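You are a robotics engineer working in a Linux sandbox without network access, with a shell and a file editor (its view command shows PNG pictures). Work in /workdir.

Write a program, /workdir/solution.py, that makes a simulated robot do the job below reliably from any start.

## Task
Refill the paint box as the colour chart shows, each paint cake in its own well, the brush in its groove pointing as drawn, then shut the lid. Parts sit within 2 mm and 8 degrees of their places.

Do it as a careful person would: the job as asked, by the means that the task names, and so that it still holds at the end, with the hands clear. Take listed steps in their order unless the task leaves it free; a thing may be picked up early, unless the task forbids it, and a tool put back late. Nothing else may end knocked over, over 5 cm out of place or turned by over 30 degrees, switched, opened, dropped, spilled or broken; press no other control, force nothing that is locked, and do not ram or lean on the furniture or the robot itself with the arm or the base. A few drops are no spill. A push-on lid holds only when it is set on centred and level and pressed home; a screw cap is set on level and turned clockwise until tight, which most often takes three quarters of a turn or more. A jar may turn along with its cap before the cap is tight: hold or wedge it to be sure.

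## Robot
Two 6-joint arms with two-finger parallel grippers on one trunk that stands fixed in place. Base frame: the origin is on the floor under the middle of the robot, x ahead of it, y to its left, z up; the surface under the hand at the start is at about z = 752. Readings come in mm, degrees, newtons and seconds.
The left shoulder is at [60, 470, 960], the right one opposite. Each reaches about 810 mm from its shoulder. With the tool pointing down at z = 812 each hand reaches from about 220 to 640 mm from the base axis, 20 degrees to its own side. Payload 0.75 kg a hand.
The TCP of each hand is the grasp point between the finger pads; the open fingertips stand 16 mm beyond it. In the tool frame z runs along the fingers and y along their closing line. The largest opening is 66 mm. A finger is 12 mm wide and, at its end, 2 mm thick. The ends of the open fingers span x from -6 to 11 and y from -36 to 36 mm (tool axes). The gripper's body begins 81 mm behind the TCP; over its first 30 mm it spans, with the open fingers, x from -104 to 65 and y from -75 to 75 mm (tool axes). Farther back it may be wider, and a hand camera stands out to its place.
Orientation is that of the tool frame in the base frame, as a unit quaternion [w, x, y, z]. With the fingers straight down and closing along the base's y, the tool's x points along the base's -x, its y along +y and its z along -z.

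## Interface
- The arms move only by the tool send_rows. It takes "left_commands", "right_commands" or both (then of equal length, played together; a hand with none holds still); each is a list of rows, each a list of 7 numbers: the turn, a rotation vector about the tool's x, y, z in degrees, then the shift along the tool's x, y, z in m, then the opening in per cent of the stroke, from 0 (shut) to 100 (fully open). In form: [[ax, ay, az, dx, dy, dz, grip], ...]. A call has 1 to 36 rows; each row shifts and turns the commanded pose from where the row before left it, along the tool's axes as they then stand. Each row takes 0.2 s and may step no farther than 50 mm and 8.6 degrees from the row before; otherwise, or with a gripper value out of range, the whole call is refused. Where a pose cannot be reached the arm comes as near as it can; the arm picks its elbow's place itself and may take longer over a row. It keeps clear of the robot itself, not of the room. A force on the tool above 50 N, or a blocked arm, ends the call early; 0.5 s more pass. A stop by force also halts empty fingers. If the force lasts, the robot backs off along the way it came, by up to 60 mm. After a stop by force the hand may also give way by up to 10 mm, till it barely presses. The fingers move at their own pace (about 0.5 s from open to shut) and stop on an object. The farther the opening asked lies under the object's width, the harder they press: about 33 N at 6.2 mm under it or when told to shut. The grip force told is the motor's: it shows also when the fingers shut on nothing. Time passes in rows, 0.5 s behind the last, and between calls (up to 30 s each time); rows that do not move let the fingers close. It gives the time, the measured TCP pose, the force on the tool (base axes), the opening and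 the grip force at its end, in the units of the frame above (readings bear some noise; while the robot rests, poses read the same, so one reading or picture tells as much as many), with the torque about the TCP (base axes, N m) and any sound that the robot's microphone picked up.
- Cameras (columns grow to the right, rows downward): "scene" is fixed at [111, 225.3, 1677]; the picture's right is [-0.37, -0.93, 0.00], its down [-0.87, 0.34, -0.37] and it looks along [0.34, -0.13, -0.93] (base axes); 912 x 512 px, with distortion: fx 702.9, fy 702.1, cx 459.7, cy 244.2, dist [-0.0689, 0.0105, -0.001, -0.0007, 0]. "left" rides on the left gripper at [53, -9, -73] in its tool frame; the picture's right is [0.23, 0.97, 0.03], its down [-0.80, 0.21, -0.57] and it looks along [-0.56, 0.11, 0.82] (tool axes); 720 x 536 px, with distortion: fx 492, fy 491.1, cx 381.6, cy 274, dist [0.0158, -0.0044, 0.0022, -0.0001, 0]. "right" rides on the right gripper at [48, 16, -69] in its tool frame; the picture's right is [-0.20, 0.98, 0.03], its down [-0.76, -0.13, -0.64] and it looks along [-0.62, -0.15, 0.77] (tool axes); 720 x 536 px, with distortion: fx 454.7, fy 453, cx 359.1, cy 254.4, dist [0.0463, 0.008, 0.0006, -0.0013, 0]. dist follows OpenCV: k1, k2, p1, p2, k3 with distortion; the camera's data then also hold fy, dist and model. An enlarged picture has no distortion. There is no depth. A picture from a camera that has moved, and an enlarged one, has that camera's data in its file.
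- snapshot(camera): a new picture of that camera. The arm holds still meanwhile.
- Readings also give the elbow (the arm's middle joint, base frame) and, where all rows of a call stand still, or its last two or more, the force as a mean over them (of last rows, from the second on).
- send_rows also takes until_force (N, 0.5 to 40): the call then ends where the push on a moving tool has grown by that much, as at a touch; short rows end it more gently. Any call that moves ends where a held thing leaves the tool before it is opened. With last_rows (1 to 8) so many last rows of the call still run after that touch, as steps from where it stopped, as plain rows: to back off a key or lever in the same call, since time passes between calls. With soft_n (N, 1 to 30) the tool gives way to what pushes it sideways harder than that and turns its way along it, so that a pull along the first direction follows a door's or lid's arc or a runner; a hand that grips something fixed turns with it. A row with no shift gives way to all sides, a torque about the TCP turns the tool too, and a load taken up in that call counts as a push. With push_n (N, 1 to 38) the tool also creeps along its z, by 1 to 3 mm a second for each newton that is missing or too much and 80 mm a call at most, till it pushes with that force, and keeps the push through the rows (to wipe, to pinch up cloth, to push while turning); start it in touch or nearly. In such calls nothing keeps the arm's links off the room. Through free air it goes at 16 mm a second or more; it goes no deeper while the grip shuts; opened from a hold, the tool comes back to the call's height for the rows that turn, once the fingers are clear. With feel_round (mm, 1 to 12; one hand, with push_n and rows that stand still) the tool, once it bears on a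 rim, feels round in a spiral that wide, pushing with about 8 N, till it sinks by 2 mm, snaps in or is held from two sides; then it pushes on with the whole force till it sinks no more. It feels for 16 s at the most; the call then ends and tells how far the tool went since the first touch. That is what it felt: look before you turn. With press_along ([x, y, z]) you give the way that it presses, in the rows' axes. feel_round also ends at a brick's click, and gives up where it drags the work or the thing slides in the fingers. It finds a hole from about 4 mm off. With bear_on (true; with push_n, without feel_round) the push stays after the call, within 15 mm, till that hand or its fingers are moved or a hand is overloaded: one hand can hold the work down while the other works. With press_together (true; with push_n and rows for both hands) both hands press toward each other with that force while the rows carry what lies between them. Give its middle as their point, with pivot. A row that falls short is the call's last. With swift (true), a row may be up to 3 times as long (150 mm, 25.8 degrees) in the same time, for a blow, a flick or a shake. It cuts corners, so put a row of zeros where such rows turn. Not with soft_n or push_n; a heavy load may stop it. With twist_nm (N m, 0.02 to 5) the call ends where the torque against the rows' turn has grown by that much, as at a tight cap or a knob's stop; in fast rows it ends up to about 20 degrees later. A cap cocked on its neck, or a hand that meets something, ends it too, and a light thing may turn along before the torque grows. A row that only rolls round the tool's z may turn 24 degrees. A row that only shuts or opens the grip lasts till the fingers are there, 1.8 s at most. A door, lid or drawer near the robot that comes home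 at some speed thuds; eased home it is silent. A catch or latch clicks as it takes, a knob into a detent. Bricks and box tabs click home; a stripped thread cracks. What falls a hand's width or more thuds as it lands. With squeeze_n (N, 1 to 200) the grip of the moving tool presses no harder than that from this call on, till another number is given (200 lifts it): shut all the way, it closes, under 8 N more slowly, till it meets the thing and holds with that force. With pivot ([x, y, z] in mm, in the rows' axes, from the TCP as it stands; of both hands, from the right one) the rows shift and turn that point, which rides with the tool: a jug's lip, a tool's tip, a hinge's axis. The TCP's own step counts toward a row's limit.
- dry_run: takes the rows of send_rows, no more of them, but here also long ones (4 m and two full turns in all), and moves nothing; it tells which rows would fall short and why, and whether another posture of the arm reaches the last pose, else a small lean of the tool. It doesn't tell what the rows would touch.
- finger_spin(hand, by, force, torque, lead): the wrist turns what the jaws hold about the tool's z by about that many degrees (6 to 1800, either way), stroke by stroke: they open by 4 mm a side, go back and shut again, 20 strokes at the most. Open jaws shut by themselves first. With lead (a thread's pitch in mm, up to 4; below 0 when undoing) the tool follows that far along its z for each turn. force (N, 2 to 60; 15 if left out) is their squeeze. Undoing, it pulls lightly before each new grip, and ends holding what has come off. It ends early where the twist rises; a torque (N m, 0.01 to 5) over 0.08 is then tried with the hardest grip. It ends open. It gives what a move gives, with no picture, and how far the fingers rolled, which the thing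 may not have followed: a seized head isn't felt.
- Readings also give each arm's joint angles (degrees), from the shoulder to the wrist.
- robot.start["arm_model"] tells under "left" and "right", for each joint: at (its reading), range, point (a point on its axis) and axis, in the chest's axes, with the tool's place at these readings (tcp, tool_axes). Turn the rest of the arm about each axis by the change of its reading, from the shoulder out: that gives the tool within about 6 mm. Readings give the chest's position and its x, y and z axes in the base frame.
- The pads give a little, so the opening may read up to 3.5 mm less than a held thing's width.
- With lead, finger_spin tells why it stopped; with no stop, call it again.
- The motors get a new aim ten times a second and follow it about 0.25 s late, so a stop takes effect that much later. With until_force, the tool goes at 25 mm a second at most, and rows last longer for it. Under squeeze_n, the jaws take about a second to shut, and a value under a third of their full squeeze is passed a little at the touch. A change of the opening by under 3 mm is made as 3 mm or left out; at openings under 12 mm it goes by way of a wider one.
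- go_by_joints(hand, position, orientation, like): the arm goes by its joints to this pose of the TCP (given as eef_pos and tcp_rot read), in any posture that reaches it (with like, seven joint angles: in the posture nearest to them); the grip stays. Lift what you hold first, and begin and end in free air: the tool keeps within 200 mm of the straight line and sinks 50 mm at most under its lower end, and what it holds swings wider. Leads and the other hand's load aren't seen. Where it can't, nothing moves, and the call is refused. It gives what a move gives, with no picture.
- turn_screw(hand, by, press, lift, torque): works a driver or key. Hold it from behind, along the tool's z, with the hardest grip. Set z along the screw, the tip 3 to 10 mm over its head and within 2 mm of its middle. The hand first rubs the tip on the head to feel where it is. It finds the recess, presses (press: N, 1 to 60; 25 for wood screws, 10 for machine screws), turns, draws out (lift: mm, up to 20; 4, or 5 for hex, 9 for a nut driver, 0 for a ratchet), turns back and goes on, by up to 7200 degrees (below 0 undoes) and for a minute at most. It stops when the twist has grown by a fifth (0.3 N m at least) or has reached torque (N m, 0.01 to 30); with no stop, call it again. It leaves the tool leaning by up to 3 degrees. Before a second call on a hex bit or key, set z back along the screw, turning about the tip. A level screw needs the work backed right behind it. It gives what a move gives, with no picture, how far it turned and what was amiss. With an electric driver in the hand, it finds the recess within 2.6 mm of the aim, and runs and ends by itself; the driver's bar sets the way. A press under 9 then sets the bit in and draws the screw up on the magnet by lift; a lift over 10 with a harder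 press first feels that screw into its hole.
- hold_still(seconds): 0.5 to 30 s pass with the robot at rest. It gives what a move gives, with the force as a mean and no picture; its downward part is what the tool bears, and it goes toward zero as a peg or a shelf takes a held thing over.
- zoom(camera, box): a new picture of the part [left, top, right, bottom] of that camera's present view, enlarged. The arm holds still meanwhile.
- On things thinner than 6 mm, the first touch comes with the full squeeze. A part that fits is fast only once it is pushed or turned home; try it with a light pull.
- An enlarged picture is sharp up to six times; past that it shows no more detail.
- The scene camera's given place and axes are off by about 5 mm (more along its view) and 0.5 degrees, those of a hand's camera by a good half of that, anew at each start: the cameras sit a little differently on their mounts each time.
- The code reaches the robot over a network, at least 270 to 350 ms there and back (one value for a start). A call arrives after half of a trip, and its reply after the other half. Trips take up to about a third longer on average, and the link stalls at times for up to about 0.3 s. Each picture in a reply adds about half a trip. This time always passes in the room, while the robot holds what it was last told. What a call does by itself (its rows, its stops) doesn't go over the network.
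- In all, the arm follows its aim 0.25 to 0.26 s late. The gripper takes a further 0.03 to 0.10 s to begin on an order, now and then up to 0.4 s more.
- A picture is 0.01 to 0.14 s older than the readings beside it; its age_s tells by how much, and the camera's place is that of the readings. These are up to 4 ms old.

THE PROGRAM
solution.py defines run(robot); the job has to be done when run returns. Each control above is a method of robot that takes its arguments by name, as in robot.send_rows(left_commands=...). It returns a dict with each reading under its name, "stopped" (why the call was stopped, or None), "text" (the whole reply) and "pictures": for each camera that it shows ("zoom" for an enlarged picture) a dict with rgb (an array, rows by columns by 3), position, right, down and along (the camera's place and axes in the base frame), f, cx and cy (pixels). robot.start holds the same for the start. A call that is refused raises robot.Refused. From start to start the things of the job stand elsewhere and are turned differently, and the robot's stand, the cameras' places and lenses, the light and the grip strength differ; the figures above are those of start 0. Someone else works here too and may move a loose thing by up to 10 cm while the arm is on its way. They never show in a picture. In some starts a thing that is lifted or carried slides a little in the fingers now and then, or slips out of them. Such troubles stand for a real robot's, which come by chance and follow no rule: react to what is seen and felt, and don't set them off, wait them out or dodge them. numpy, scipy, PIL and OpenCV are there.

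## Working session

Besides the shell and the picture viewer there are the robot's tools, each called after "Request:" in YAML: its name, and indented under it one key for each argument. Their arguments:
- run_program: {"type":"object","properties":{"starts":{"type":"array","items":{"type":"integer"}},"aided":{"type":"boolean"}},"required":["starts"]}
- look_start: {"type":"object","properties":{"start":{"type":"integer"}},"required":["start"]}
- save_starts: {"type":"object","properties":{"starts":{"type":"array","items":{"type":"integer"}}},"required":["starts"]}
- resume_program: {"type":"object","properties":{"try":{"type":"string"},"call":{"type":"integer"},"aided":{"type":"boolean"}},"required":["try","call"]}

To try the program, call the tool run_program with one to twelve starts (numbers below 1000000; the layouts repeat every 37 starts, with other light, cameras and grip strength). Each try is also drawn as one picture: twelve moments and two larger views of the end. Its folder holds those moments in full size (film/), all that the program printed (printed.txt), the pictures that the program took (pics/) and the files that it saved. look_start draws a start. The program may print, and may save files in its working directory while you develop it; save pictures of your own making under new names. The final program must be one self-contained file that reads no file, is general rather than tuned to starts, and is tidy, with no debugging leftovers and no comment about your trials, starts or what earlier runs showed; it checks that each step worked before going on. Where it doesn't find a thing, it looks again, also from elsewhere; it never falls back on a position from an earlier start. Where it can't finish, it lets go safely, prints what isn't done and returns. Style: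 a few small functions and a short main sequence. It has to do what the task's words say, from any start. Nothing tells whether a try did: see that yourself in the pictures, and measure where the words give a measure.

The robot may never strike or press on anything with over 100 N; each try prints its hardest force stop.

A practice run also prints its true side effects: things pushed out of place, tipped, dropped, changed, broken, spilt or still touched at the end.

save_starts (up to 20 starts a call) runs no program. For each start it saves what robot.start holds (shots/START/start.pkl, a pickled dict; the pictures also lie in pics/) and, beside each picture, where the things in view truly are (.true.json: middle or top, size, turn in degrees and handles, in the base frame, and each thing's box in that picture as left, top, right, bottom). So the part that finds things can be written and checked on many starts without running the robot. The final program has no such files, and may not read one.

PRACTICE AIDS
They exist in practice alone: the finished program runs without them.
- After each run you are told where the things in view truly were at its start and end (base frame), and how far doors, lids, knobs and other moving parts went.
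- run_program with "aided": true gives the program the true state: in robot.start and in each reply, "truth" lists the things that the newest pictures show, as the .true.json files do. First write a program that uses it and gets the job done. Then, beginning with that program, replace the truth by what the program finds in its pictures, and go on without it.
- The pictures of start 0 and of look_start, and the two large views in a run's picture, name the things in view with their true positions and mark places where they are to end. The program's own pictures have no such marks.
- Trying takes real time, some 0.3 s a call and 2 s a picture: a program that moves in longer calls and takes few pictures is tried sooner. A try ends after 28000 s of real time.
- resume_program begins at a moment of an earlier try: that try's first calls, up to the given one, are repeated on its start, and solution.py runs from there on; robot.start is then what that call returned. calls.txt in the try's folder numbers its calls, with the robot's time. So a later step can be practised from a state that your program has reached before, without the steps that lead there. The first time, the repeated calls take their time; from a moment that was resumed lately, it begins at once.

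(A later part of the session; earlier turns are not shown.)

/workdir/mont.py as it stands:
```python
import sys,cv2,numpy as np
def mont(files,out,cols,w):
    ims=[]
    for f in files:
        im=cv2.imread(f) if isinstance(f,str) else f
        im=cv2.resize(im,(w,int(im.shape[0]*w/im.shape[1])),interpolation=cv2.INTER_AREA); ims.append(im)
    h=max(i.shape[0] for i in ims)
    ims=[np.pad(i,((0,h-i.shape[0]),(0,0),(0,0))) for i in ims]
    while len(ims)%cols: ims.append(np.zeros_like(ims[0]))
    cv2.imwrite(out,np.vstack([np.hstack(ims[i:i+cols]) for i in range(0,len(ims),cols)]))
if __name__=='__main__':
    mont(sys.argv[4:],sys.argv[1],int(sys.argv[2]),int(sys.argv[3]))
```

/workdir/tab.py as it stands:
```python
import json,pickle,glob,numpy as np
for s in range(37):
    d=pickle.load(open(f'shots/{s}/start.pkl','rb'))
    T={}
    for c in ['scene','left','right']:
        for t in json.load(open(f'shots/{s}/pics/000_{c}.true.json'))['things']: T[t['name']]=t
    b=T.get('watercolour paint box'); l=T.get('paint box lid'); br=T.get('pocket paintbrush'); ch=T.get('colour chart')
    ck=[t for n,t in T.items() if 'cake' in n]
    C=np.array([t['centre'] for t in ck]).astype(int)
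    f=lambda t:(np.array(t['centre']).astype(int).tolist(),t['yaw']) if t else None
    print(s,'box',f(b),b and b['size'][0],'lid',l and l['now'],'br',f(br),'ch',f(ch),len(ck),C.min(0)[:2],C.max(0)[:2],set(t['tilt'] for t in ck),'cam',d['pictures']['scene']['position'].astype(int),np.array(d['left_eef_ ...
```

View /workdir/v/a.jpg

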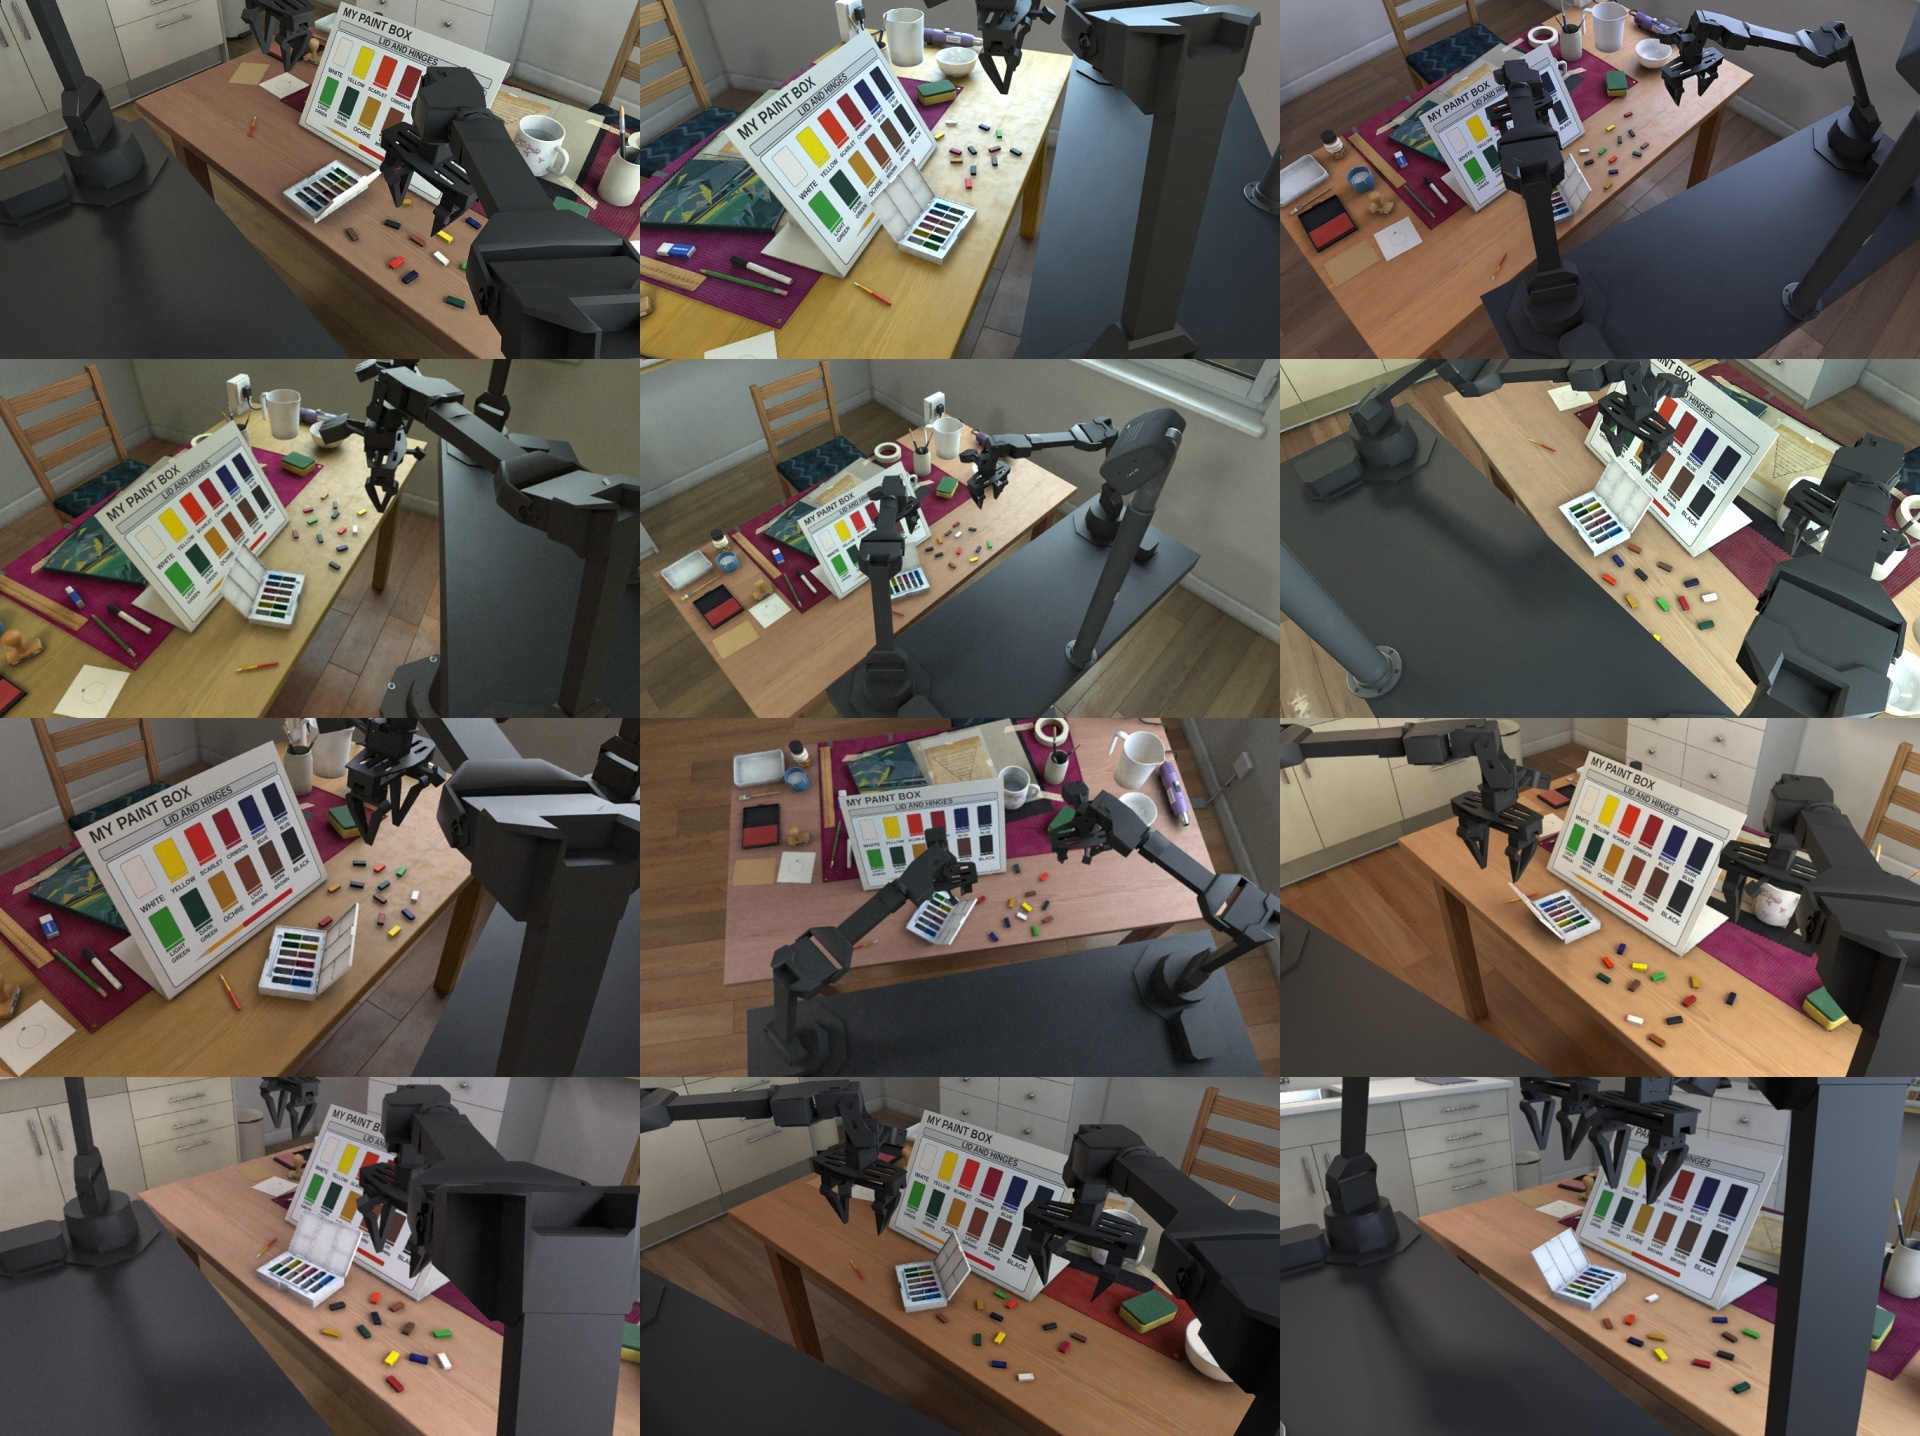

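View /workdir/v/b.jpg

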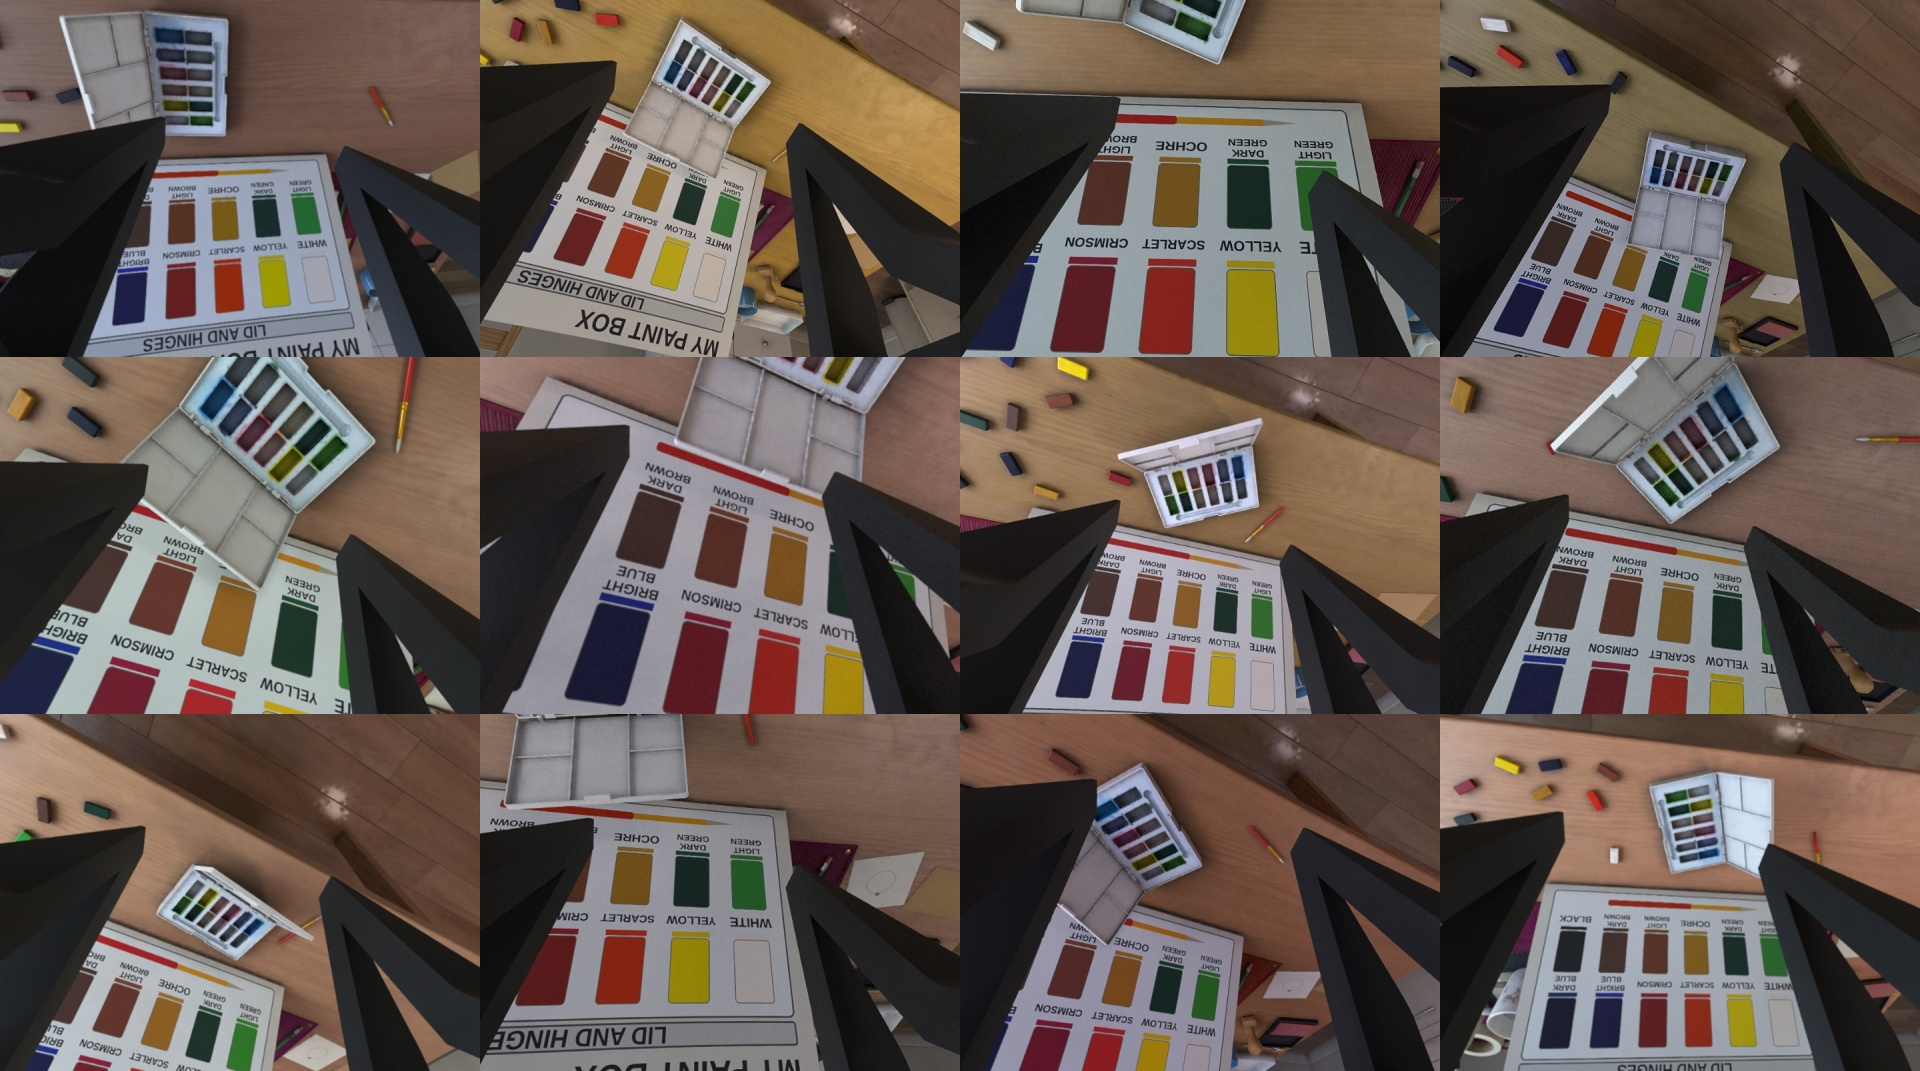

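```bash
cd /workdir; python3 mont.py v/a.jpg 4 480 $(for s in $(seq 14 36); do echo shots/$s/pics/000_scene.png; done)
cat > t1.py <<'E'
import pickle,numpy as np
from scipy.spatial.transform import Rotation as Rot
np.set_printoptions(precision=2,suppress=True,linewidth=200)
for s in range(0,37,3):
    d=pickle.load(open(f'shots/{s}/start.pkl','rb'))
    for h in ['left','right']:
        q=d[h+'_tcp_rot'];R=Rot.from_quat(q[1:]+q[:1]).as_matrix();p=np.array(d[h+'_eef_pos']);c=d['pictures'][h]
        print(s,h,R.T@(c['position']-p),R.T@c['right'],R.T@c['along'],c['f'],c['dist'])
E
python3 t1.py
cat > solution.py <<'E'
import numpy as np, time, os, sys
def show(tag, r):
    print(tag, r['text'][:1500], '\nPICS', list(r.get('pictures', {}).keys()), 'KEYS', list(r.keys()), '\n')
def run(robot):
    print(os.getcwd(), os.listdir('.'), os.path.exists('/workdir/tab.py'), os.cpu_count(), sys.version)
    import cv2, scipy; print(cv2.__version__, scipy.__version__, np.__version__)
    print([a for a in dir(robot) if not a.startswith('_')])
    t=time.time()
    r=robot.send_rows(left_commands=[[0,0,0,0,0,0.02,100]]*4); show('move',r); print(time.time()-t); t=time.time()
    r=robot.send_rows(left_commands=[[0,0,0,0,0,0.0,100]]*1); print(r['left_eef_pos'],r['clock']); print(time.time()-t); t=time.time()
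    r=robot.send_rows(left_commands=[[0,0,0,0,0,0.0,100]]*1); print(r['left_eef_pos'],r['clock']); print(time.time()-t); t=time.time()
    for i in range(8):
        r=robot.send_rows(left_commands=[[0,0,0,0.001,0,0.0,100]]*1); print(r['left_eef_pos'],r['left_joint angles'],r['left_ft_force'])
    for i in range(12):
        r=robot.send_rows(left_commands=[[0,0,0,-0.001,0,0.0,100]]*1); print(r['left_eef_pos'],r['left_joint angles'],r['left_ft_force'])
    t=time.time()
    r=robot.snapshot(camera='left'); show('snap',r); print(time.time()-t); t=time.time()
    r=robot.zoom(camera='left',box=[160,0,400,180]); show('zoom',r); print({k:(v if k!='rgb' else v.shape) for k,v in r['pictures']['zoom'].items()}); print(time.time()-t); t=time.time()
    r=robot.dry_run(left_commands=[[0,0,0,-0.1,-0.1,0.0,100]]*4); show('dry',r); print(time.time()-t)
    print(r)
E
```

```text
0 left [ 52.47  -8.79 -72.4 ] [0.23 0.97 0.03] [-0.56  0.11  0.82] 492.0 [ 0.02 -0.    0.   -0.    0.  ]
0 right [ 47.7   15.61 -68.47] [-0.19  0.98  0.03] [-0.62 -0.15  0.77] 454.7 [ 0.05  0.01  0.   -0.    0.  ]
3 left [ 52.3  -14.14 -73.18] [ 0.34  0.94 -0.  ] [-0.62  0.23  0.75] 429.0 [ 0.07 -0.01  0.   -0.    0.  ]
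3 right [ 54.72  19.44 -74.06] [-0.26  0.97 -0.  ] [-0.6  -0.16  0.78] 495.3 [ 0.09 -0.03  0.   -0.    0.  ]
6 left [ 51.14  -9.53 -72.45] [0.31 0.95 0.1 ] [-0.53  0.08  0.85] 461.8 [ 0.05 -0.02 -0.    0.    0.  ]
6 right [ 49.95  15.73 -70.97] [-0.18  0.98  0.06] [-0.61 -0.16  0.77] 402.2 [ 0.09 -0.02 -0.   -0.    0.  ]
9 left [ 50.86 -14.45 -67.59] [ 0.22  0.97 -0.08] [-0.54  0.19  0.82] 424.1 [ 0.06 -0.   -0.    0.    0.  ]
9 right [ 50.23   6.98 -72.41] [-0.16  0.99 -0.01] [-0.6  -0.09  0.79] 456.6 [ 0.04 -0.01  0.    0.    0.  ]
12 left [ 44.01 -14.34 -68.83] [ 0.25  0.97 -0.06] [-0.63  0.21  0.74] 435.9 [ 0.03  0.    0.   -0.    0.  ]
12 right [ 47.91  10.97 -67.98] [-0.22  0.97 -0.03] [-0.65 -0.13  0.75] 465.4 [ 0.07 -0.03  0.   -0.    0.  ]
15 left [ 52.12 -15.78 -70.14] [0.32 0.94 0.07] [-0.63  0.16  0.76] 410.7 [ 0.08 -0.01  0.   -0.    0.  ]
15 right [ 55.47  14.26 -71.65] [-0.15  0.99  0.03] [-0.52 -0.1   0.85] 502.5 [ 0.05 -0.02  0.   -0.    0.  ]
18 left [ 48.44  -9.61 -73.3 ] [0.34 0.94 0.05] [-0.6   0.17  0.78] 490.6 [ 0.04  0.   -0.   -0.    0.  ]
18 right [ 49.48   7.14 -70.29] [-0.28  0.95 -0.11] [-0.63 -0.1   0.77] 427.5 [ 0.05 -0.02 -0.    0.    0.  ]
21 left [ 57.62 -12.32 -74.08] [ 0.28  0.96 -0.02] [-0.54  0.18  0.82] 456.9 [ 0.07  0.   -0.   -0.    0.  ]
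21 right [ 55.8   12.62 -73.03] [-0.26  0.96 -0.02] [-0.61 -0.15  0.78] 405.9 [ 0.08  0.   -0.   -0.    0.  ]
24 left [ 50.81 -16.77 -71.74] [ 0.22  0.97 -0.05] [-0.57  0.17  0.8 ] 497.1 [ 0.05 -0.01 -0.    0.    0.  ]
24 right [ 51.49  17.22 -74.27] [-0.32  0.95  0.01] [-0.5  -0.18  0.85] 448.6 [ 0.08 -0.02 -0.   -0.    0.  ]
27 left [ 52.34 -19.11 -72.02] [0.31 0.95 0.07] [-0.54  0.11  0.83] 438.9 [ 0.03 -0.   -0.    0.    0.  ]
27 right [ 51.01   8.01 -70.31] [-0.34  0.94  0.01] [-0.61 -0.23  0.76] 458.4 [ 0.07 -0.01 -0.    0.    0.  ]
30 left [ 46.61 -18.25 -70.87] [ 0.26  0.97 -0.04] [-0.54  0.18  0.82] 478.9 [ 0.06 -0.02 -0.    0.    0.  ]
30 right [ 50.2   12.87 -73.34] [-0.26  0.96  0.07] [-0.55 -0.21  0.81] 454.5 [ 0.08 -0.03  0.   -0.    0.  ]
33 left [ 52.35 -20.14 -69.77] [ 0.27  0.96 -0.05] [-0.5   0.19  0.84] 476.9 [ 0.04 -0.01  0.    0.    0.  ]
33 right [ 46.43  13.63 -70.94] [-0.3   0.95 -0.09] [-0.54 -0.1   0.83] 470.0 [ 0.08 -0.01 -0.    0.    0.  ]
36 left [ 55.52 -15.33 -73.51] [0.26 0.96 0.05] [-0.61  0.13  0.78] 443.8 [ 0.07 -0.02  0.    0.    0.  ]
36 right [ 47.53  16.96 -71.09] [-0.31  0.95 -0.09] [-0.65 -0.14  0.75] 449.7 [ 0.05 -0.01  0.   -0.    0.  ]
```

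View /workdir/v/a.jpg

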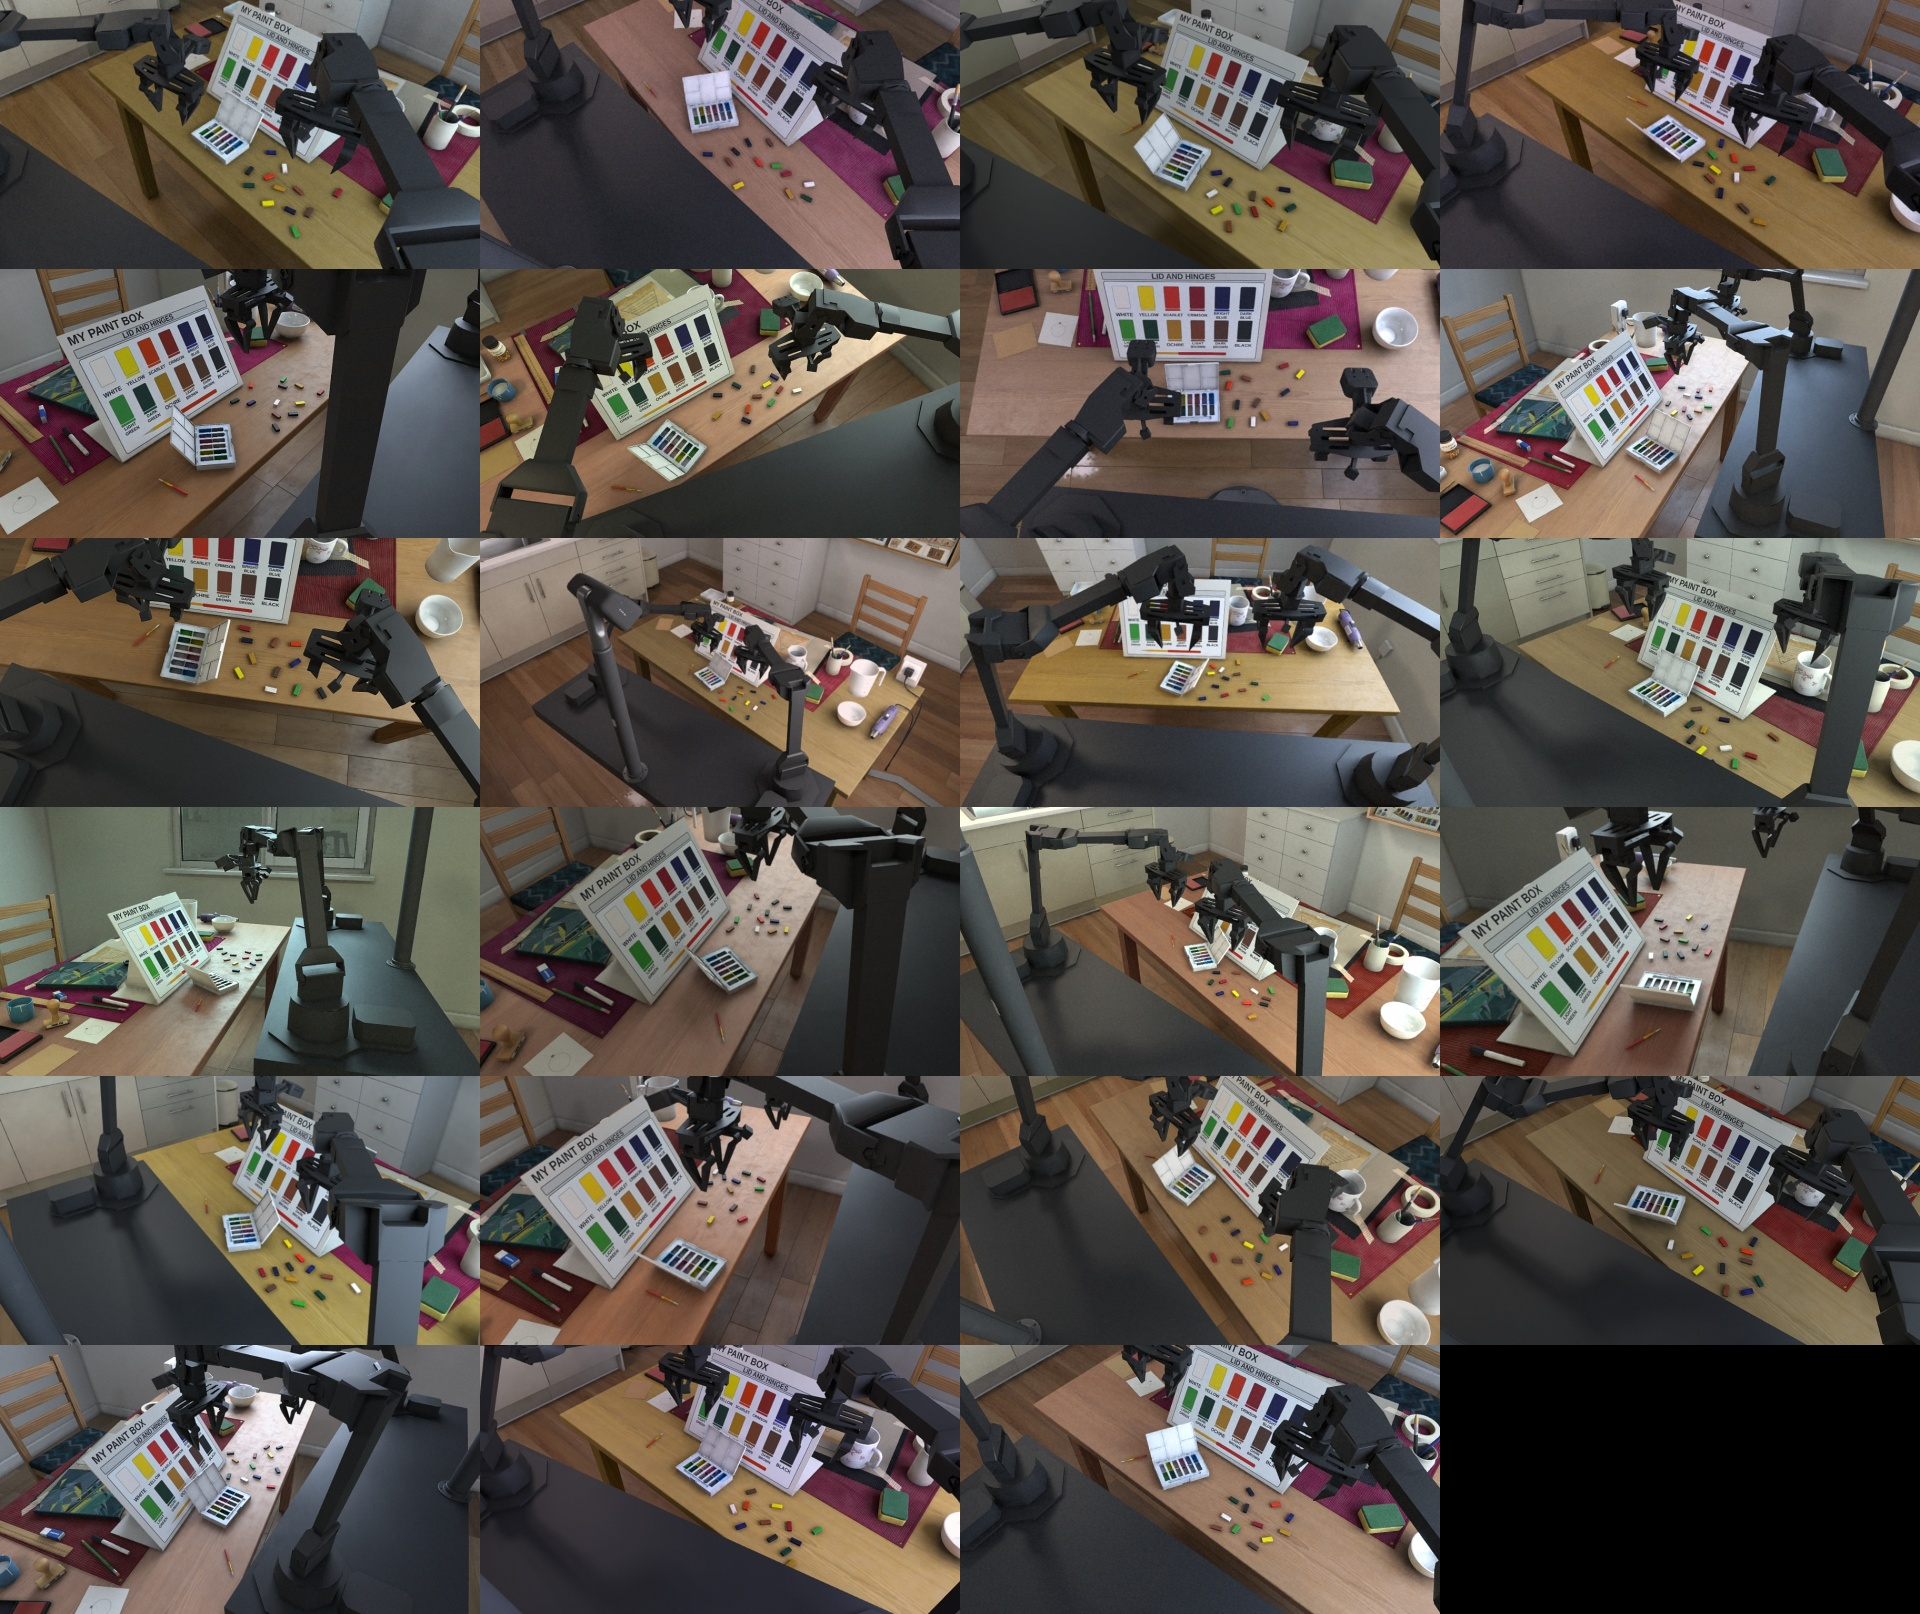

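Request:
run_program:
  starts: [0]
  aided: true

```text
start 0: the program ran to its end; ended at 26 s after 26 calls; force stops 0; side effects: none; picture: runs/004_start0/film.png
truly, at the start (base frame, mm): watercolour paint box middle [426.0, 161.0, 760.0], turned 90.0 degrees; light green paint cake middle [401.0, -178.0, 755.0], turned 24.0 degrees; white paint cake middle [497.0, -190.0, 755.0], turned 103.0 degrees; dark green paint cake middle [459.0, 47.0, 755.0], turned 137.0 degrees; yellow paint cake middle [505.0, -104.0, 755.0], turned -171.0 degrees; ochre paint cake middle [440.0, -68.0, 755.0], turned -35.0 degrees; scarlet paint cake middle [468.0, -31.0, 755.0], turned -170.0 degrees; light brown paint cake middle [560.0, -160.0, 755.0], turned -20.0 degrees; crimson paint cake middle [469.0, -147.0, 755.0], turned -115.0 degrees; dark brown paint cake middle [397.0, 37.0, 755.0], turned 93.0 degrees; bright blue paint cake middle [425.0, -25.0, 755.0], turned 43.0 degrees; black paint cake middle [394.0, -83.0, 755.0], turned 33.0 degrees; dark blue paint cake middle [560.0, -97.0, 755.0], turned 78.0 degrees; pocket paintbrush middle [435.0, 306.0, 754.0], turned 12.0 degrees; paint box lid middle [499.0, 161.0, 805.0], turned to 122.0 degrees (shut 0.0, open 122.0); colour chart middle [643.0, 163.0, 887.0], turned -88.0 degrees
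truly, at the end (base frame, mm): watercolour paint box middle [426.0, 161.0, 760.0], turned 90.0 degrees; light green paint cake middle [401.0, -178.0, 755.0], turned 24.0 degrees; white paint cake middle [497.0, -190.0, 755.0], turned 103.0 degrees; dark green paint cake middle [459.0, 47.0, 755.0], turned 137.0 degrees; yellow paint cake middle [505.0, -104.0, 755.0], turned -171.0 degrees; ochre paint cake middle [440.0, -68.0, 755.0], turned -35.0 degrees; scarlet paint cake middle [468.0, -31.0, 755.0], turned -170.0 degrees; light brown paint cake middle [560.0, -160.0, 755.0], turned -20.0 degrees; crimson paint cake middle [469.0, -147.0, 755.0], turned -115.0 degrees; dark brown paint cake middle [397.0, 37.0, 755.0], turned 93.0 degrees; bright blue paint cake middle [425.0, -25.0, 755.0], turned 43.0 degrees; black paint cake middle [394.0, -83.0, 755.0], turned 33.0 degrees; dark blue paint cake middle [560.0, -97.0, 755.0], turned 78.0 degrees; pocket paintbrush middle [435.0, 306.0, 754.0], turned 12.0 degrees; paint box lid middle [499.0, 161.0, 805.0], turned to 122.0 degrees (shut 0.0, open 122.0); colour chart middle [643.0, 163.0, 887.0], turned -88.0 degrees
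truly, parts that move: paint box lid turns from 0 (shut) to 122 (open) degrees: 122 at the start, 122 to 122 on the way, 122 at the end
osture reaches the last pose from here)', 'truth': [{'name': 'watercolour paint box', 'centre': [426.0, 161.0, 760.0], 'size': [140.0, 89.0, 17.0], 'yaw': 90.0, 'tilt': 0, 'foot_top_z': [752.0, 769.0]}, {'name': 'light green paint cake', 'centre': [401.0, -178.0, 755.0], 'size': [12.0, 28.0, 7.0], 'yaw': 24.0, 'tilt': 0, 'foot_top_z': [752.0, 759.0]}, {'name': 'white paint cake', 'centre': [497.0, -190.0, 755.0], 'size': [12.0, 28.0, 7.0], 'yaw': 103.0, 'tilt': 0, 'foot_top_z': [752.0, 759.0]}, {'name': 'dark green paint cake', 'centre': [459.0, 47.0, 755.0], 'size': [12.0, 28.0, 7.0], 'yaw': 137.0, 'tilt': 0, 'foot_top_z': [752.0, 759.0]}, {'name': 'yellow paint cake', 'centre': [505.0, -104.0, 755.0], 'size': [12.0, 28.0, 7.0], 'yaw': -171.0, 'tilt': 0, 'foot_top_z': [752.0, 759.0]}, {'name': 'ochre paint cake', 'centre': [440.0, -68.0, 755.0], 'size': [12.0, 28.0, 7.0], 'yaw': -35.0, 'tilt': 0, 'foot_top_z': [752.0, 759.0]}, {'name': 'scarlet paint cake', 'centre': [468.0, -31.0, 755.0], 'size': [12.0, 28.0, 7.0], 'yaw': -170.0, 'tilt': 0, 'foot_top_z': [752.0, 759.0]}, {'name': 'light brown paint cake', 'centre': [560.0, -160.0, 755.0], 'size': [12.0, 28.0, 7.0], 'yaw': -20.0, 'tilt': 0, 'foot_top_z': [752.0, 759.0]}, {'name': 'crimson paint cake', 'centre': [469.0, -147.0, 755.0], 'size': [12.0, 28.0, 7.0], 'yaw': -115.0, 'tilt': 0, 'foot_top_z': [752.0, 759.0]}, {'name': 'dark brown paint cake', 'centre': [397.0, 37.0, 755.0], 'size': [12.0, 28.0, 7.0], 'yaw': 93.0, 'tilt': 0, 'foot_top_z': [752.0, 759.0]}, {'name': 'bright blue paint cake', 'centre': [425.0, -25.0, 755.0], 'size': [12.0, 28.0, 7.0], 'yaw': 43.0, 'tilt': 0, 'foot_top_z':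 [752.0, 759.0]}, {'name': 'black paint cake', 'centre': [394.0, -83.0, 755.0], 'size': [12.0, 28.0, 7.0], 'yaw': 33.0, 'tilt': 0, 'foot_top_z': [752.0, 759.0]}, {'name': 'dark blue paint cake', 'centre': [560.0, -97.0, 755.0], 'size': [12.0, 28.0, 7.0], 'yaw': 78.0, 'tilt': 0, 'foot_top_z': [752.0, 759.0]}, {'name': 'pocket paintbrush', 'centre': [435.0, 306.0, 754.0], 'size': [80.0, 5.0, 5.0], 'yaw': 12.0, 'tilt': 0, 'foot_top_z': [751.0, 757.0]}, {'name': 'paint box lid', 'centre': [499.0, 161.0, 805.0], 'handles': [[518.0, 161.0, 843.0]], 'moves': 'turns', 'axis': [0.0, 1.0, 0.0], 'pivot': [470.0, 161.0, 769.0], 'now': 122.0, 'shut_open': [0.0, 122.0]}, {'name': 'colour chart', 'centre': [643.0, 163.0, 887.0], 'size': [420.0, 173.0, 265.0], 'yaw': -88.0, 'tilt': 0, 'foot_top_z': [754.0, 1020.0]}], 'pictures': {}}
```

```bash
cd /workdir; cut -c1-600 runs/004_start0/printed.txt | head -120; ls runs/004_start0 runs/004_start0/pics; cat runs/004_start0/calls.txt | head -5
```

```text
/workdir/runs/004_start0 ['.link', 'solution.py', 'printed.txt', 'pics'] True 2 3.13.15 (main, Aug  5 2026, 12:25:43) [GCC 15.3.0]
4.12.0 1.16.1 2.3.5
['Refused', 'start']
move clock: 1.5
left_eef_pos: [347.9, 231.3, 1005.6]
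left_tcp_rot: [-0.005, 0.002, 1.0, 0.004]
left_ft_force: [0.1, -2.0, 3.6]
left_torque: [0.08, 0.03, 0.04]
left_grip_width: 65.9
left_finger_force: 0.0
left_joint angles: [39.7, 4.1, 0.0, 95.5, 0.0, 81.2, 39.4]
left_elbow: [122.1, 419.2, 1255.1]
right_eef_pos: [343.3, -75.1, 980.7]
right_tcp_rot: [-0.008, -0.003, 1.0, -0.01]
right_ft_force: [-0.5, 0.8, -0.6]
right_torque: [0.01, 0.06, -0.01]
right_grip_width: 65.9
right_finger_force: 0.0
right_joint angles: [54.3, 27.5, 0.0, 65.9, 0.1, 87.9, 53.9]
right_elbow: [172.0, -314.0, 1198.1]
left joints allow a turn about the tool's z of: [210.0, -130.0]
chest position: [0.0, -0.0, 959.9]
chest axes: [[1.0, 0.0, 0.0], [0.0, 1.0, 0.0], [0.0, 0.0, 1.0]] 
PICS [] KEYS ['stopped', 'text', 'clock', 'left_eef_pos', 'left_tcp_rot', 'left_ft_force', 'left_torque', 'left_grip_width', 'left_finger_force', 'left_joint angles', 'left_elbow', 'right_eef_pos', 'right_tcp_rot', 'right_ft_force', 'right_torque', 'right_grip_width', 'right_finger_force', 'right_joint angles', 'right_elbow', "left joints allow a turn about the tool's z of", 'chest position', 'chest axes', 'truth', 'pictures'] 

1.0451629161834717
[347.7, 231.4, 1004.7] 2.6
0.6368844509124756
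[347.7, 231.4, 1004.7] 3.6
0.6100857257843018
[347.1, 231.7, 1002.2] [39.7, 4.1, 0.0, 96.1, 0.0, 80.7, 39.4] [1.5, -1.0, 2.9]
[346.8, 232.0, 1001.6] [39.7, 4.1, 0.0, 96.3, 0.0, 80.6, 39.4] [1.4, -0.7, 1.6]
[347.0, 232.0, 1001.0] [39.7, 4.1, 0.0, 96.4, 0.0, 80.4, 39.4] [1.5, -0.7, 3.8]
[346.0, 232.3, 1000.2] [39.7, 4.1, 0.0, 96.5, 0.0, 80.4, 39.4] [2.6, -1.2, 2.3]
[345.8, 232.3, 999.6] [39.7, 4.1, 0.0, 96.7, 0.0, 80.3, 39.4] [3.2, -1.5, 1.2]
[344.6, 231.7, 998.8] [40.0, 4.1, 0.0, 96.8, 0.0, 80.3, 39.6] [2.9, -1.7, 2.0]
[343.8, 231.6, 998.3] [40.0, 4.1, 0.0, 96.9, 0.0, 80.3, 39.6] [4.7, -2.8, 2.0]
[343.2, 231.8, 997.4] [40.0, 4.1, 0.0, 97.1, 0.0, 80.3, 39.7] [3.8, -3.3, 0.5]
[342.4, 231.5, 996.9] [40.2, 4.1, 0.0, 97.2, 0.1, 80.2, 39.8] [3.7, -3.2, 1.3]
[342.4, 231.4, 996.9] [40.2, 4.1, 0.0, 97.2, 0.1, 80.2, 39.8] [2.4, -3.4, 0.9]
[342.4, 231.4, 996.9] [40.2, 4.1, 0.0, 97.2, 0.1, 80.2, 39.8] [2.1, -2.5, 0.7]
[342.3, 231.5, 996.9] [40.2, 4.1, 0.0, 97.2, 0.1, 80.2, 39.8] [-0.1, 0.2, -0.7]
[342.3, 231.5, 996.9] [40.2, 4.1, 0.0, 97.2, 0.1, 80.2, 39.8] [-1.7, 0.9, -0.8]
[342.9, 231.2, 997.7] [40.1, 4.1, 0.0, 97.0, 0.1, 80.3, 39.8] [-4.8, 3.3, -1.2]
[343.5, 230.9, 997.7] [40.1, 4.2, 0.0, 96.9, 0.1, 80.3, 39.8] [-5.8, 3.0, -2.4]
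[344.7, 231.7, 998.6] [39.9, 4.2, 0.0, 96.7, 0.1, 80.5, 39.7] [-5.2, 4.3, -1.7]
[345.7, 232.0, 998.1] [39.8, 4.4, 0.0, 96.5, 0.1, 80.5, 39.5] [-5.1, 4.1, -1.9]
[346.5, 231.5, 997.8] [39.7, 4.6, 0.0, 96.3, 0.1, 80.5, 39.4] [-5.9, 4.2, -1.9]
[347.5, 232.3, 998.1] [39.6, 4.6, 0.0, 96.3, 0.1, 80.5, 39.3] [-5.2, 3.3, -2.3]
[348.5, 232.8, 998.3] [39.4, 4.7, 0.0, 96.1, 0.1, 80.7, 39.1] [-4.4, 3.3, -1.1]
snap taken 
PICS ['left'] KEYS ['stopped', 'text', 'taken', 'truth', 'pictures'] 

0.9677314758300781
zoom 3.00 times; it has an f, cx and cy of its own 
PICS ['zoom'] KEYS ['stopped', 'text', '3.00 times; it has an f, cx and cy of its own', 'truth', 'pictures'] 

{'position': array([ 297.6,  223.1, 1071.4]), 'right': array([-0.2297,  0.9732, -0.0126]), 'down': array([0.8088, 0.198 , 0.5538]), 'along': array([ 0.5414,  0.117 , -0.8326]), 'f': 1474.7, 'cx': 663.5, 'cy': 822.0, 'age_s': 0.065, 'rgb': (540, 720, 3)}
0.972012996673584
dry left hand would fall short: row 2, 3, 4 (row 2: the arm is stretched; short by 106.0 mm and 0.0 degrees; no clear posture reaches the last pose from here) 
PICS [] KEYS ['stopped', 'text', 'left hand would fall short', 'truth', 'pictures'] 

0.38687562942504883
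{'stopped': None, 'text': 'left hand would fall short: row 2, 3, 4 (row 2: the arm is stretched; short by 106.0 mm and 0.0 degrees; no clear posture reaches the last pose from here)', 'left hand would fall short': 'row 2, 3, 4 (row 2: the arm is stretched; short by 106.0 mm and 0.0 degrees; no clear posture reaches the last pose from here)', 'truth': [{'name': 'watercolour paint box', 'centre': [426.0, 161.0, 760.0], 'size': [140.0, 89.0, 17.0], 'yaw': 90.0, 'tilt': 0, 'foot_top_z': [752.0, 769.0]}, {'name': 'light green paint cake', 'centre': [401.0, -178.0, 755.0], 'size': [12.0, 28.0, 7.0],
runs/004_start0:
calls.txt
film
film.png
pics
printed.txt
solution.py

runs/004_start0/pics:
000_left.json
000_left.png
000_right.json
000_right.png
000_scene.json
000_scene.png
028_left.json
028_left.png
029_zoom.json
029_zoom.png
1 1.5 s send_rows
2 2.6 s send_rows
3 3.6 s send_rows
4 4.6 s send_rows
5 5.7 s send_rows
```

```bash
cd /workdir; mkdir -p dev; cat > dev/kin.py <<'E'
import numpy as np
from scipy.spatial.transform import Rotation as Rot
UPPER, BEND, FORE, HAND = 305.85, np.radians(11.227), 300.0, 199.75
def rx(a): c,s=np.cos(a),np.sin(a); return np.array([[1,0,0],[0,c,-s],[0,s,c]])
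def ry(a): c,s=np.cos(a),np.sin(a); return np.array([[c,0,s],[0,1,0],[-s,0,c]])
def rz(a): c,s=np.cos(a),np.sin(a); return np.array([[c,-s,0],[s,c,0],[0,0,1]])
def T(R,p):
    M=np.eye(4);M[:3,:3]=R;M[:3,3]=p;return M
def inv(M): return T(M[:3,:3].T,-M[:3,:3].T@M[:3,3])
def shoulder(h): return np.array([60.,470. if h=='left' else -470.,959.95])
def fk(h,q):
    "q: radians, right-handed on both arms"
    R1=rz(q[0]);R3=R1@ry(q[1]+q[2]);R=R3@rz(q[3])@ry(q[4])@rz(q[5])
    p=shoulder(h)+R1@ry(q[1]+BEND)[:,2]*UPPER+R3[:,2]*FORE+R[:,2]*HAND
    return T(R,p)
def ik(h,M):
    w=M[:3,3]-M[:3,2]*HAND-shoulder(h)
    r=np.hypot(w[0],w[1]);d=np.linalg.norm(w)
    c=(d*d-UPPER**2-FORE**2)/(2*UPPER*FORE)
    e=np.arccos(np.clip(c,-1,1))
    a=np.arctan2(r,w[2])-np.arctan2(FORE*np.sin(e),UPPER+FORE*np.cos(e))
    q0=np.arctan2(w[1],w[0]);q1=a-BEND;q2=e+BEND
    W=(rz(q0)@ry(q1+q2)).T@M[:3,:3]
    return np.array([q0,q1,q2,np.arctan2(W[1,2],W[0,2]),np.arccos(np.clip(W[2,2],-1,1)),np.arctan2(W[2,1],-W[2,0])])
def joints(h,r):
    j=np.radians(np.delete(r[h+'_joint angles'],2))
    return j*(np.array([-1,1,1,-1,1,-1]) if h=='left' else 1)
def pose(h,r):
    q=r[h+'_tcp_rot'];return T(Rot.from_quat(list(q[1:])+[q[0]]).as_matrix(),r[h+'_eef_pos'])
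DOWN=np.diag([-1.,1,-1])
def rows_between(A,B,grip,step=30.,turn=6.):
    w=Rot.from_matrix(A[:3,:3].T@B[:3,:3]).as_rotvec()
    n=int(max(1,np.ceil(np.linalg.norm(B[:3,3]-A[:3,3])/step),np.ceil(np.degrees(np.linalg.norm(w))/turn)))
    out=[];R=A[:3,:3];dR=Rot.from_rotvec(w/n).as_matrix()
    for i in range(n):
        out.append([*np.degrees(w/n),*(R.T@(B[:3,3]-A[:3,3])/n/1000),grip]);R=R@dR
    return [[float(x) for x in r] for r in out]
class Arm:
    def __init__(s,robot,h):
        s.robot=robot;s.h=h;s.r=robot.start;s.cmd=pose(h,s.r);s.grip=100;s.log=[]
    def go(s,M,grip=None,rest=0,step=30.,turn=6.,**kw):
        if grip is not None: s.grip=grip
        rows=rows_between(s.cmd,M,s.grip,step,turn)+[[0]*6+[s.grip]]*rest
        for i in range(0,len(rows),36):
            s.r=s.robot.send_rows(**{s.h+'_commands':rows[i:i+36]},**kw)
            if s.r['stopped']: print('STOP',s.r['stopped'])
        s.cmd=M.copy()
        s.log.append((M.copy(),{k:v for k,v in s.r.items() if k not in('pictures','truth')}))
        return s.r
    def at(s): return pose(s.h,s.r)
def truth(r): return {t['name']:t for t in r['truth']}
E
cat > t1.py <<'E'
import sys;sys.path.insert(0,'/workdir/dev')
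from kin import *
import pickle
np.set_printoptions(precision=2,suppress=True,linewidth=200)
for s in range(0,37,6):
    d=pickle.load(open(f'shots/{s}/start.pkl','rb'))
    for h in ['left','right']:
        q=joints(h,d);P=pose(h,d);F=fk(h,q)
        print(s,h,F[:3,3]-P[:3,3],np.degrees(ik(h,P)-q),np.degrees(Rot.from_matrix(P[:3,:3]@DOWN.T).as_rotvec()),d['chest position'])
E
python3 t1.py
cat > solution.py <<'E'
import sys;sys.path.insert(0,'/workdir/dev')
from kin import *
import pickle
np.set_printoptions(precision=2,suppress=True,linewidth=200)
def run(robot):
    L=Arm(robot,'left');R=Arm(robot,'right')
    t=truth(robot.start);b=np.array(t['watercolour paint box']['centre'])
    shots=[]
    def snap(c='left'):
        r=robot.snapshot(camera=c);shots.append((r['pictures'][c],L.log[-1]))
    for yaw,off,tilt in [(0,(0,0,130),0),(0,(-50,0,90),20),(0,(-60,0,70),33),(0,(-10,0,50),0),(0,(0,35,36),0),(0,(0,-35,36),0),(-90,(-10,0,110),0),(-90,(-10,30,50),0),(-90,(-10,-20,40),0),(-180,(-30,0,110),0),(-180,(-30,0,60),0),(-90,(-20,0,110),0),(0,(-20,0,110),0),(90,(-10,0,110),0),(90,(-10,-30,50),0),(90,(-10,20,40),0)]:
        L.go(T(rz(np.radians(yaw))@ry(np.radians(tilt))@DOWN,b+off),rest=2)
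        print(np.degrees(ik('left',L.cmd)-ik('left',L.at())),L.at()[:3,3]-L.cmd[:3,3],L.r['left_ft_force'])
        snap()
    L.go(T(DOWN,b+(-60,0,150)),rest=2)
    for g in (100,60,40,20,0):
        L.go(L.cmd,grip=g,rest=3);snap();print(g,L.r['left_grip_width'],L.r['left_finger_force'])
    pickle.dump((shots,L.log),open('data.pkl','wb'))
E
```

```text
0 left [-0.25  0.06 -0.3 ] [ 0.04 -0.01 -0.04 -0.04 -0.04 -0.04] [ 0.8   1.03 -0.23] [0.0, -0.0, 959.9]
0 right [0.18 0.21 0.36] [ 0.01  0.07 -0.05 -0.03  0.14  0.07] [-1.15  0.92  0.34] [0.0, -0.0, 959.9]
6 left [-0.08 -0.03  0.49] [ 0.01  0.14 -0.11 -0.01  0.13 -0.06] [ 0.92  1.15 -0.11] [0.1, -0.2, 960.1]
6 right [0.21 0.13 0.06] [ 0.07 -0.02  0.04 -0.12  0.01  0.03] [-1.26  0.69  0.34] [0.1, -0.2, 960.1]
12 left [-0.3   0.32 -0.35] [ 0.01  0.07 -0.19 -0.    0.07 -0.05] [ 1.26  0.92 -0.34] [0.1, 0.0, 960.0]
12 right [-0.13 -0.37 -0.16] [ 0.04  0.01 -0.05 -0.   -0.02  0.03] [-0.69  1.03  0.11] [0.1, 0.0, 960.0]
18 left [ 0.08  0.17 -0.4 ] [-0.07  0.   -0.08  0.09  0.07 -0.05] [ 0.92  0.92 -0.23] [-0.1, -0.1, 960.3]
18 right [-0.33 -0.05 -0.12] [ 0.02  0.11 -0.19 -0.11  0.14  0.17] [-1.26  0.92  0.34] [-0.1, -0.1, 960.3]
24 left [-0.15  0.15 -0.12] [-0.02  0.04 -0.09  0.06  0.03  0.04] [ 1.15  0.57 -0.34] [0.0, 0.0, 959.9]
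24 right [ 0.19  0.03 -0.35] [ 0.05 -0.06  0.01 -0.06 -0.01  0.1 ] [-0.92  0.69  0.34] [0.0, 0.0, 959.9]
30 left [ 0.01 -0.14 -0.31] [ 0.01 -0.04 -0.01  0.01  0.02 -0.06] [ 0.92  1.03 -0.23] [0.0, -0.0, 960.0]
30 right [ 0.13 -0.15 -0.15] [ 0.04  0.01 -0.05 -0.05  0.04 -0.04] [-1.03  0.8   0.57] [0.0, -0.0, 960.0]
36 left [-0.12  0.21  0.19] [ 0.    0.01  0.03 -0.03 -0.09  0.03] [ 0.69  0.92 -0.23] [0.1, -0.1, 960.0]
36 right [ 0.19 -0.02 -0.08] [ 0.04 -0.02  0.02 -0.05  0.    0.11] [-1.15  0.8   0.23] [0.1, -0.1, 960.0]
```

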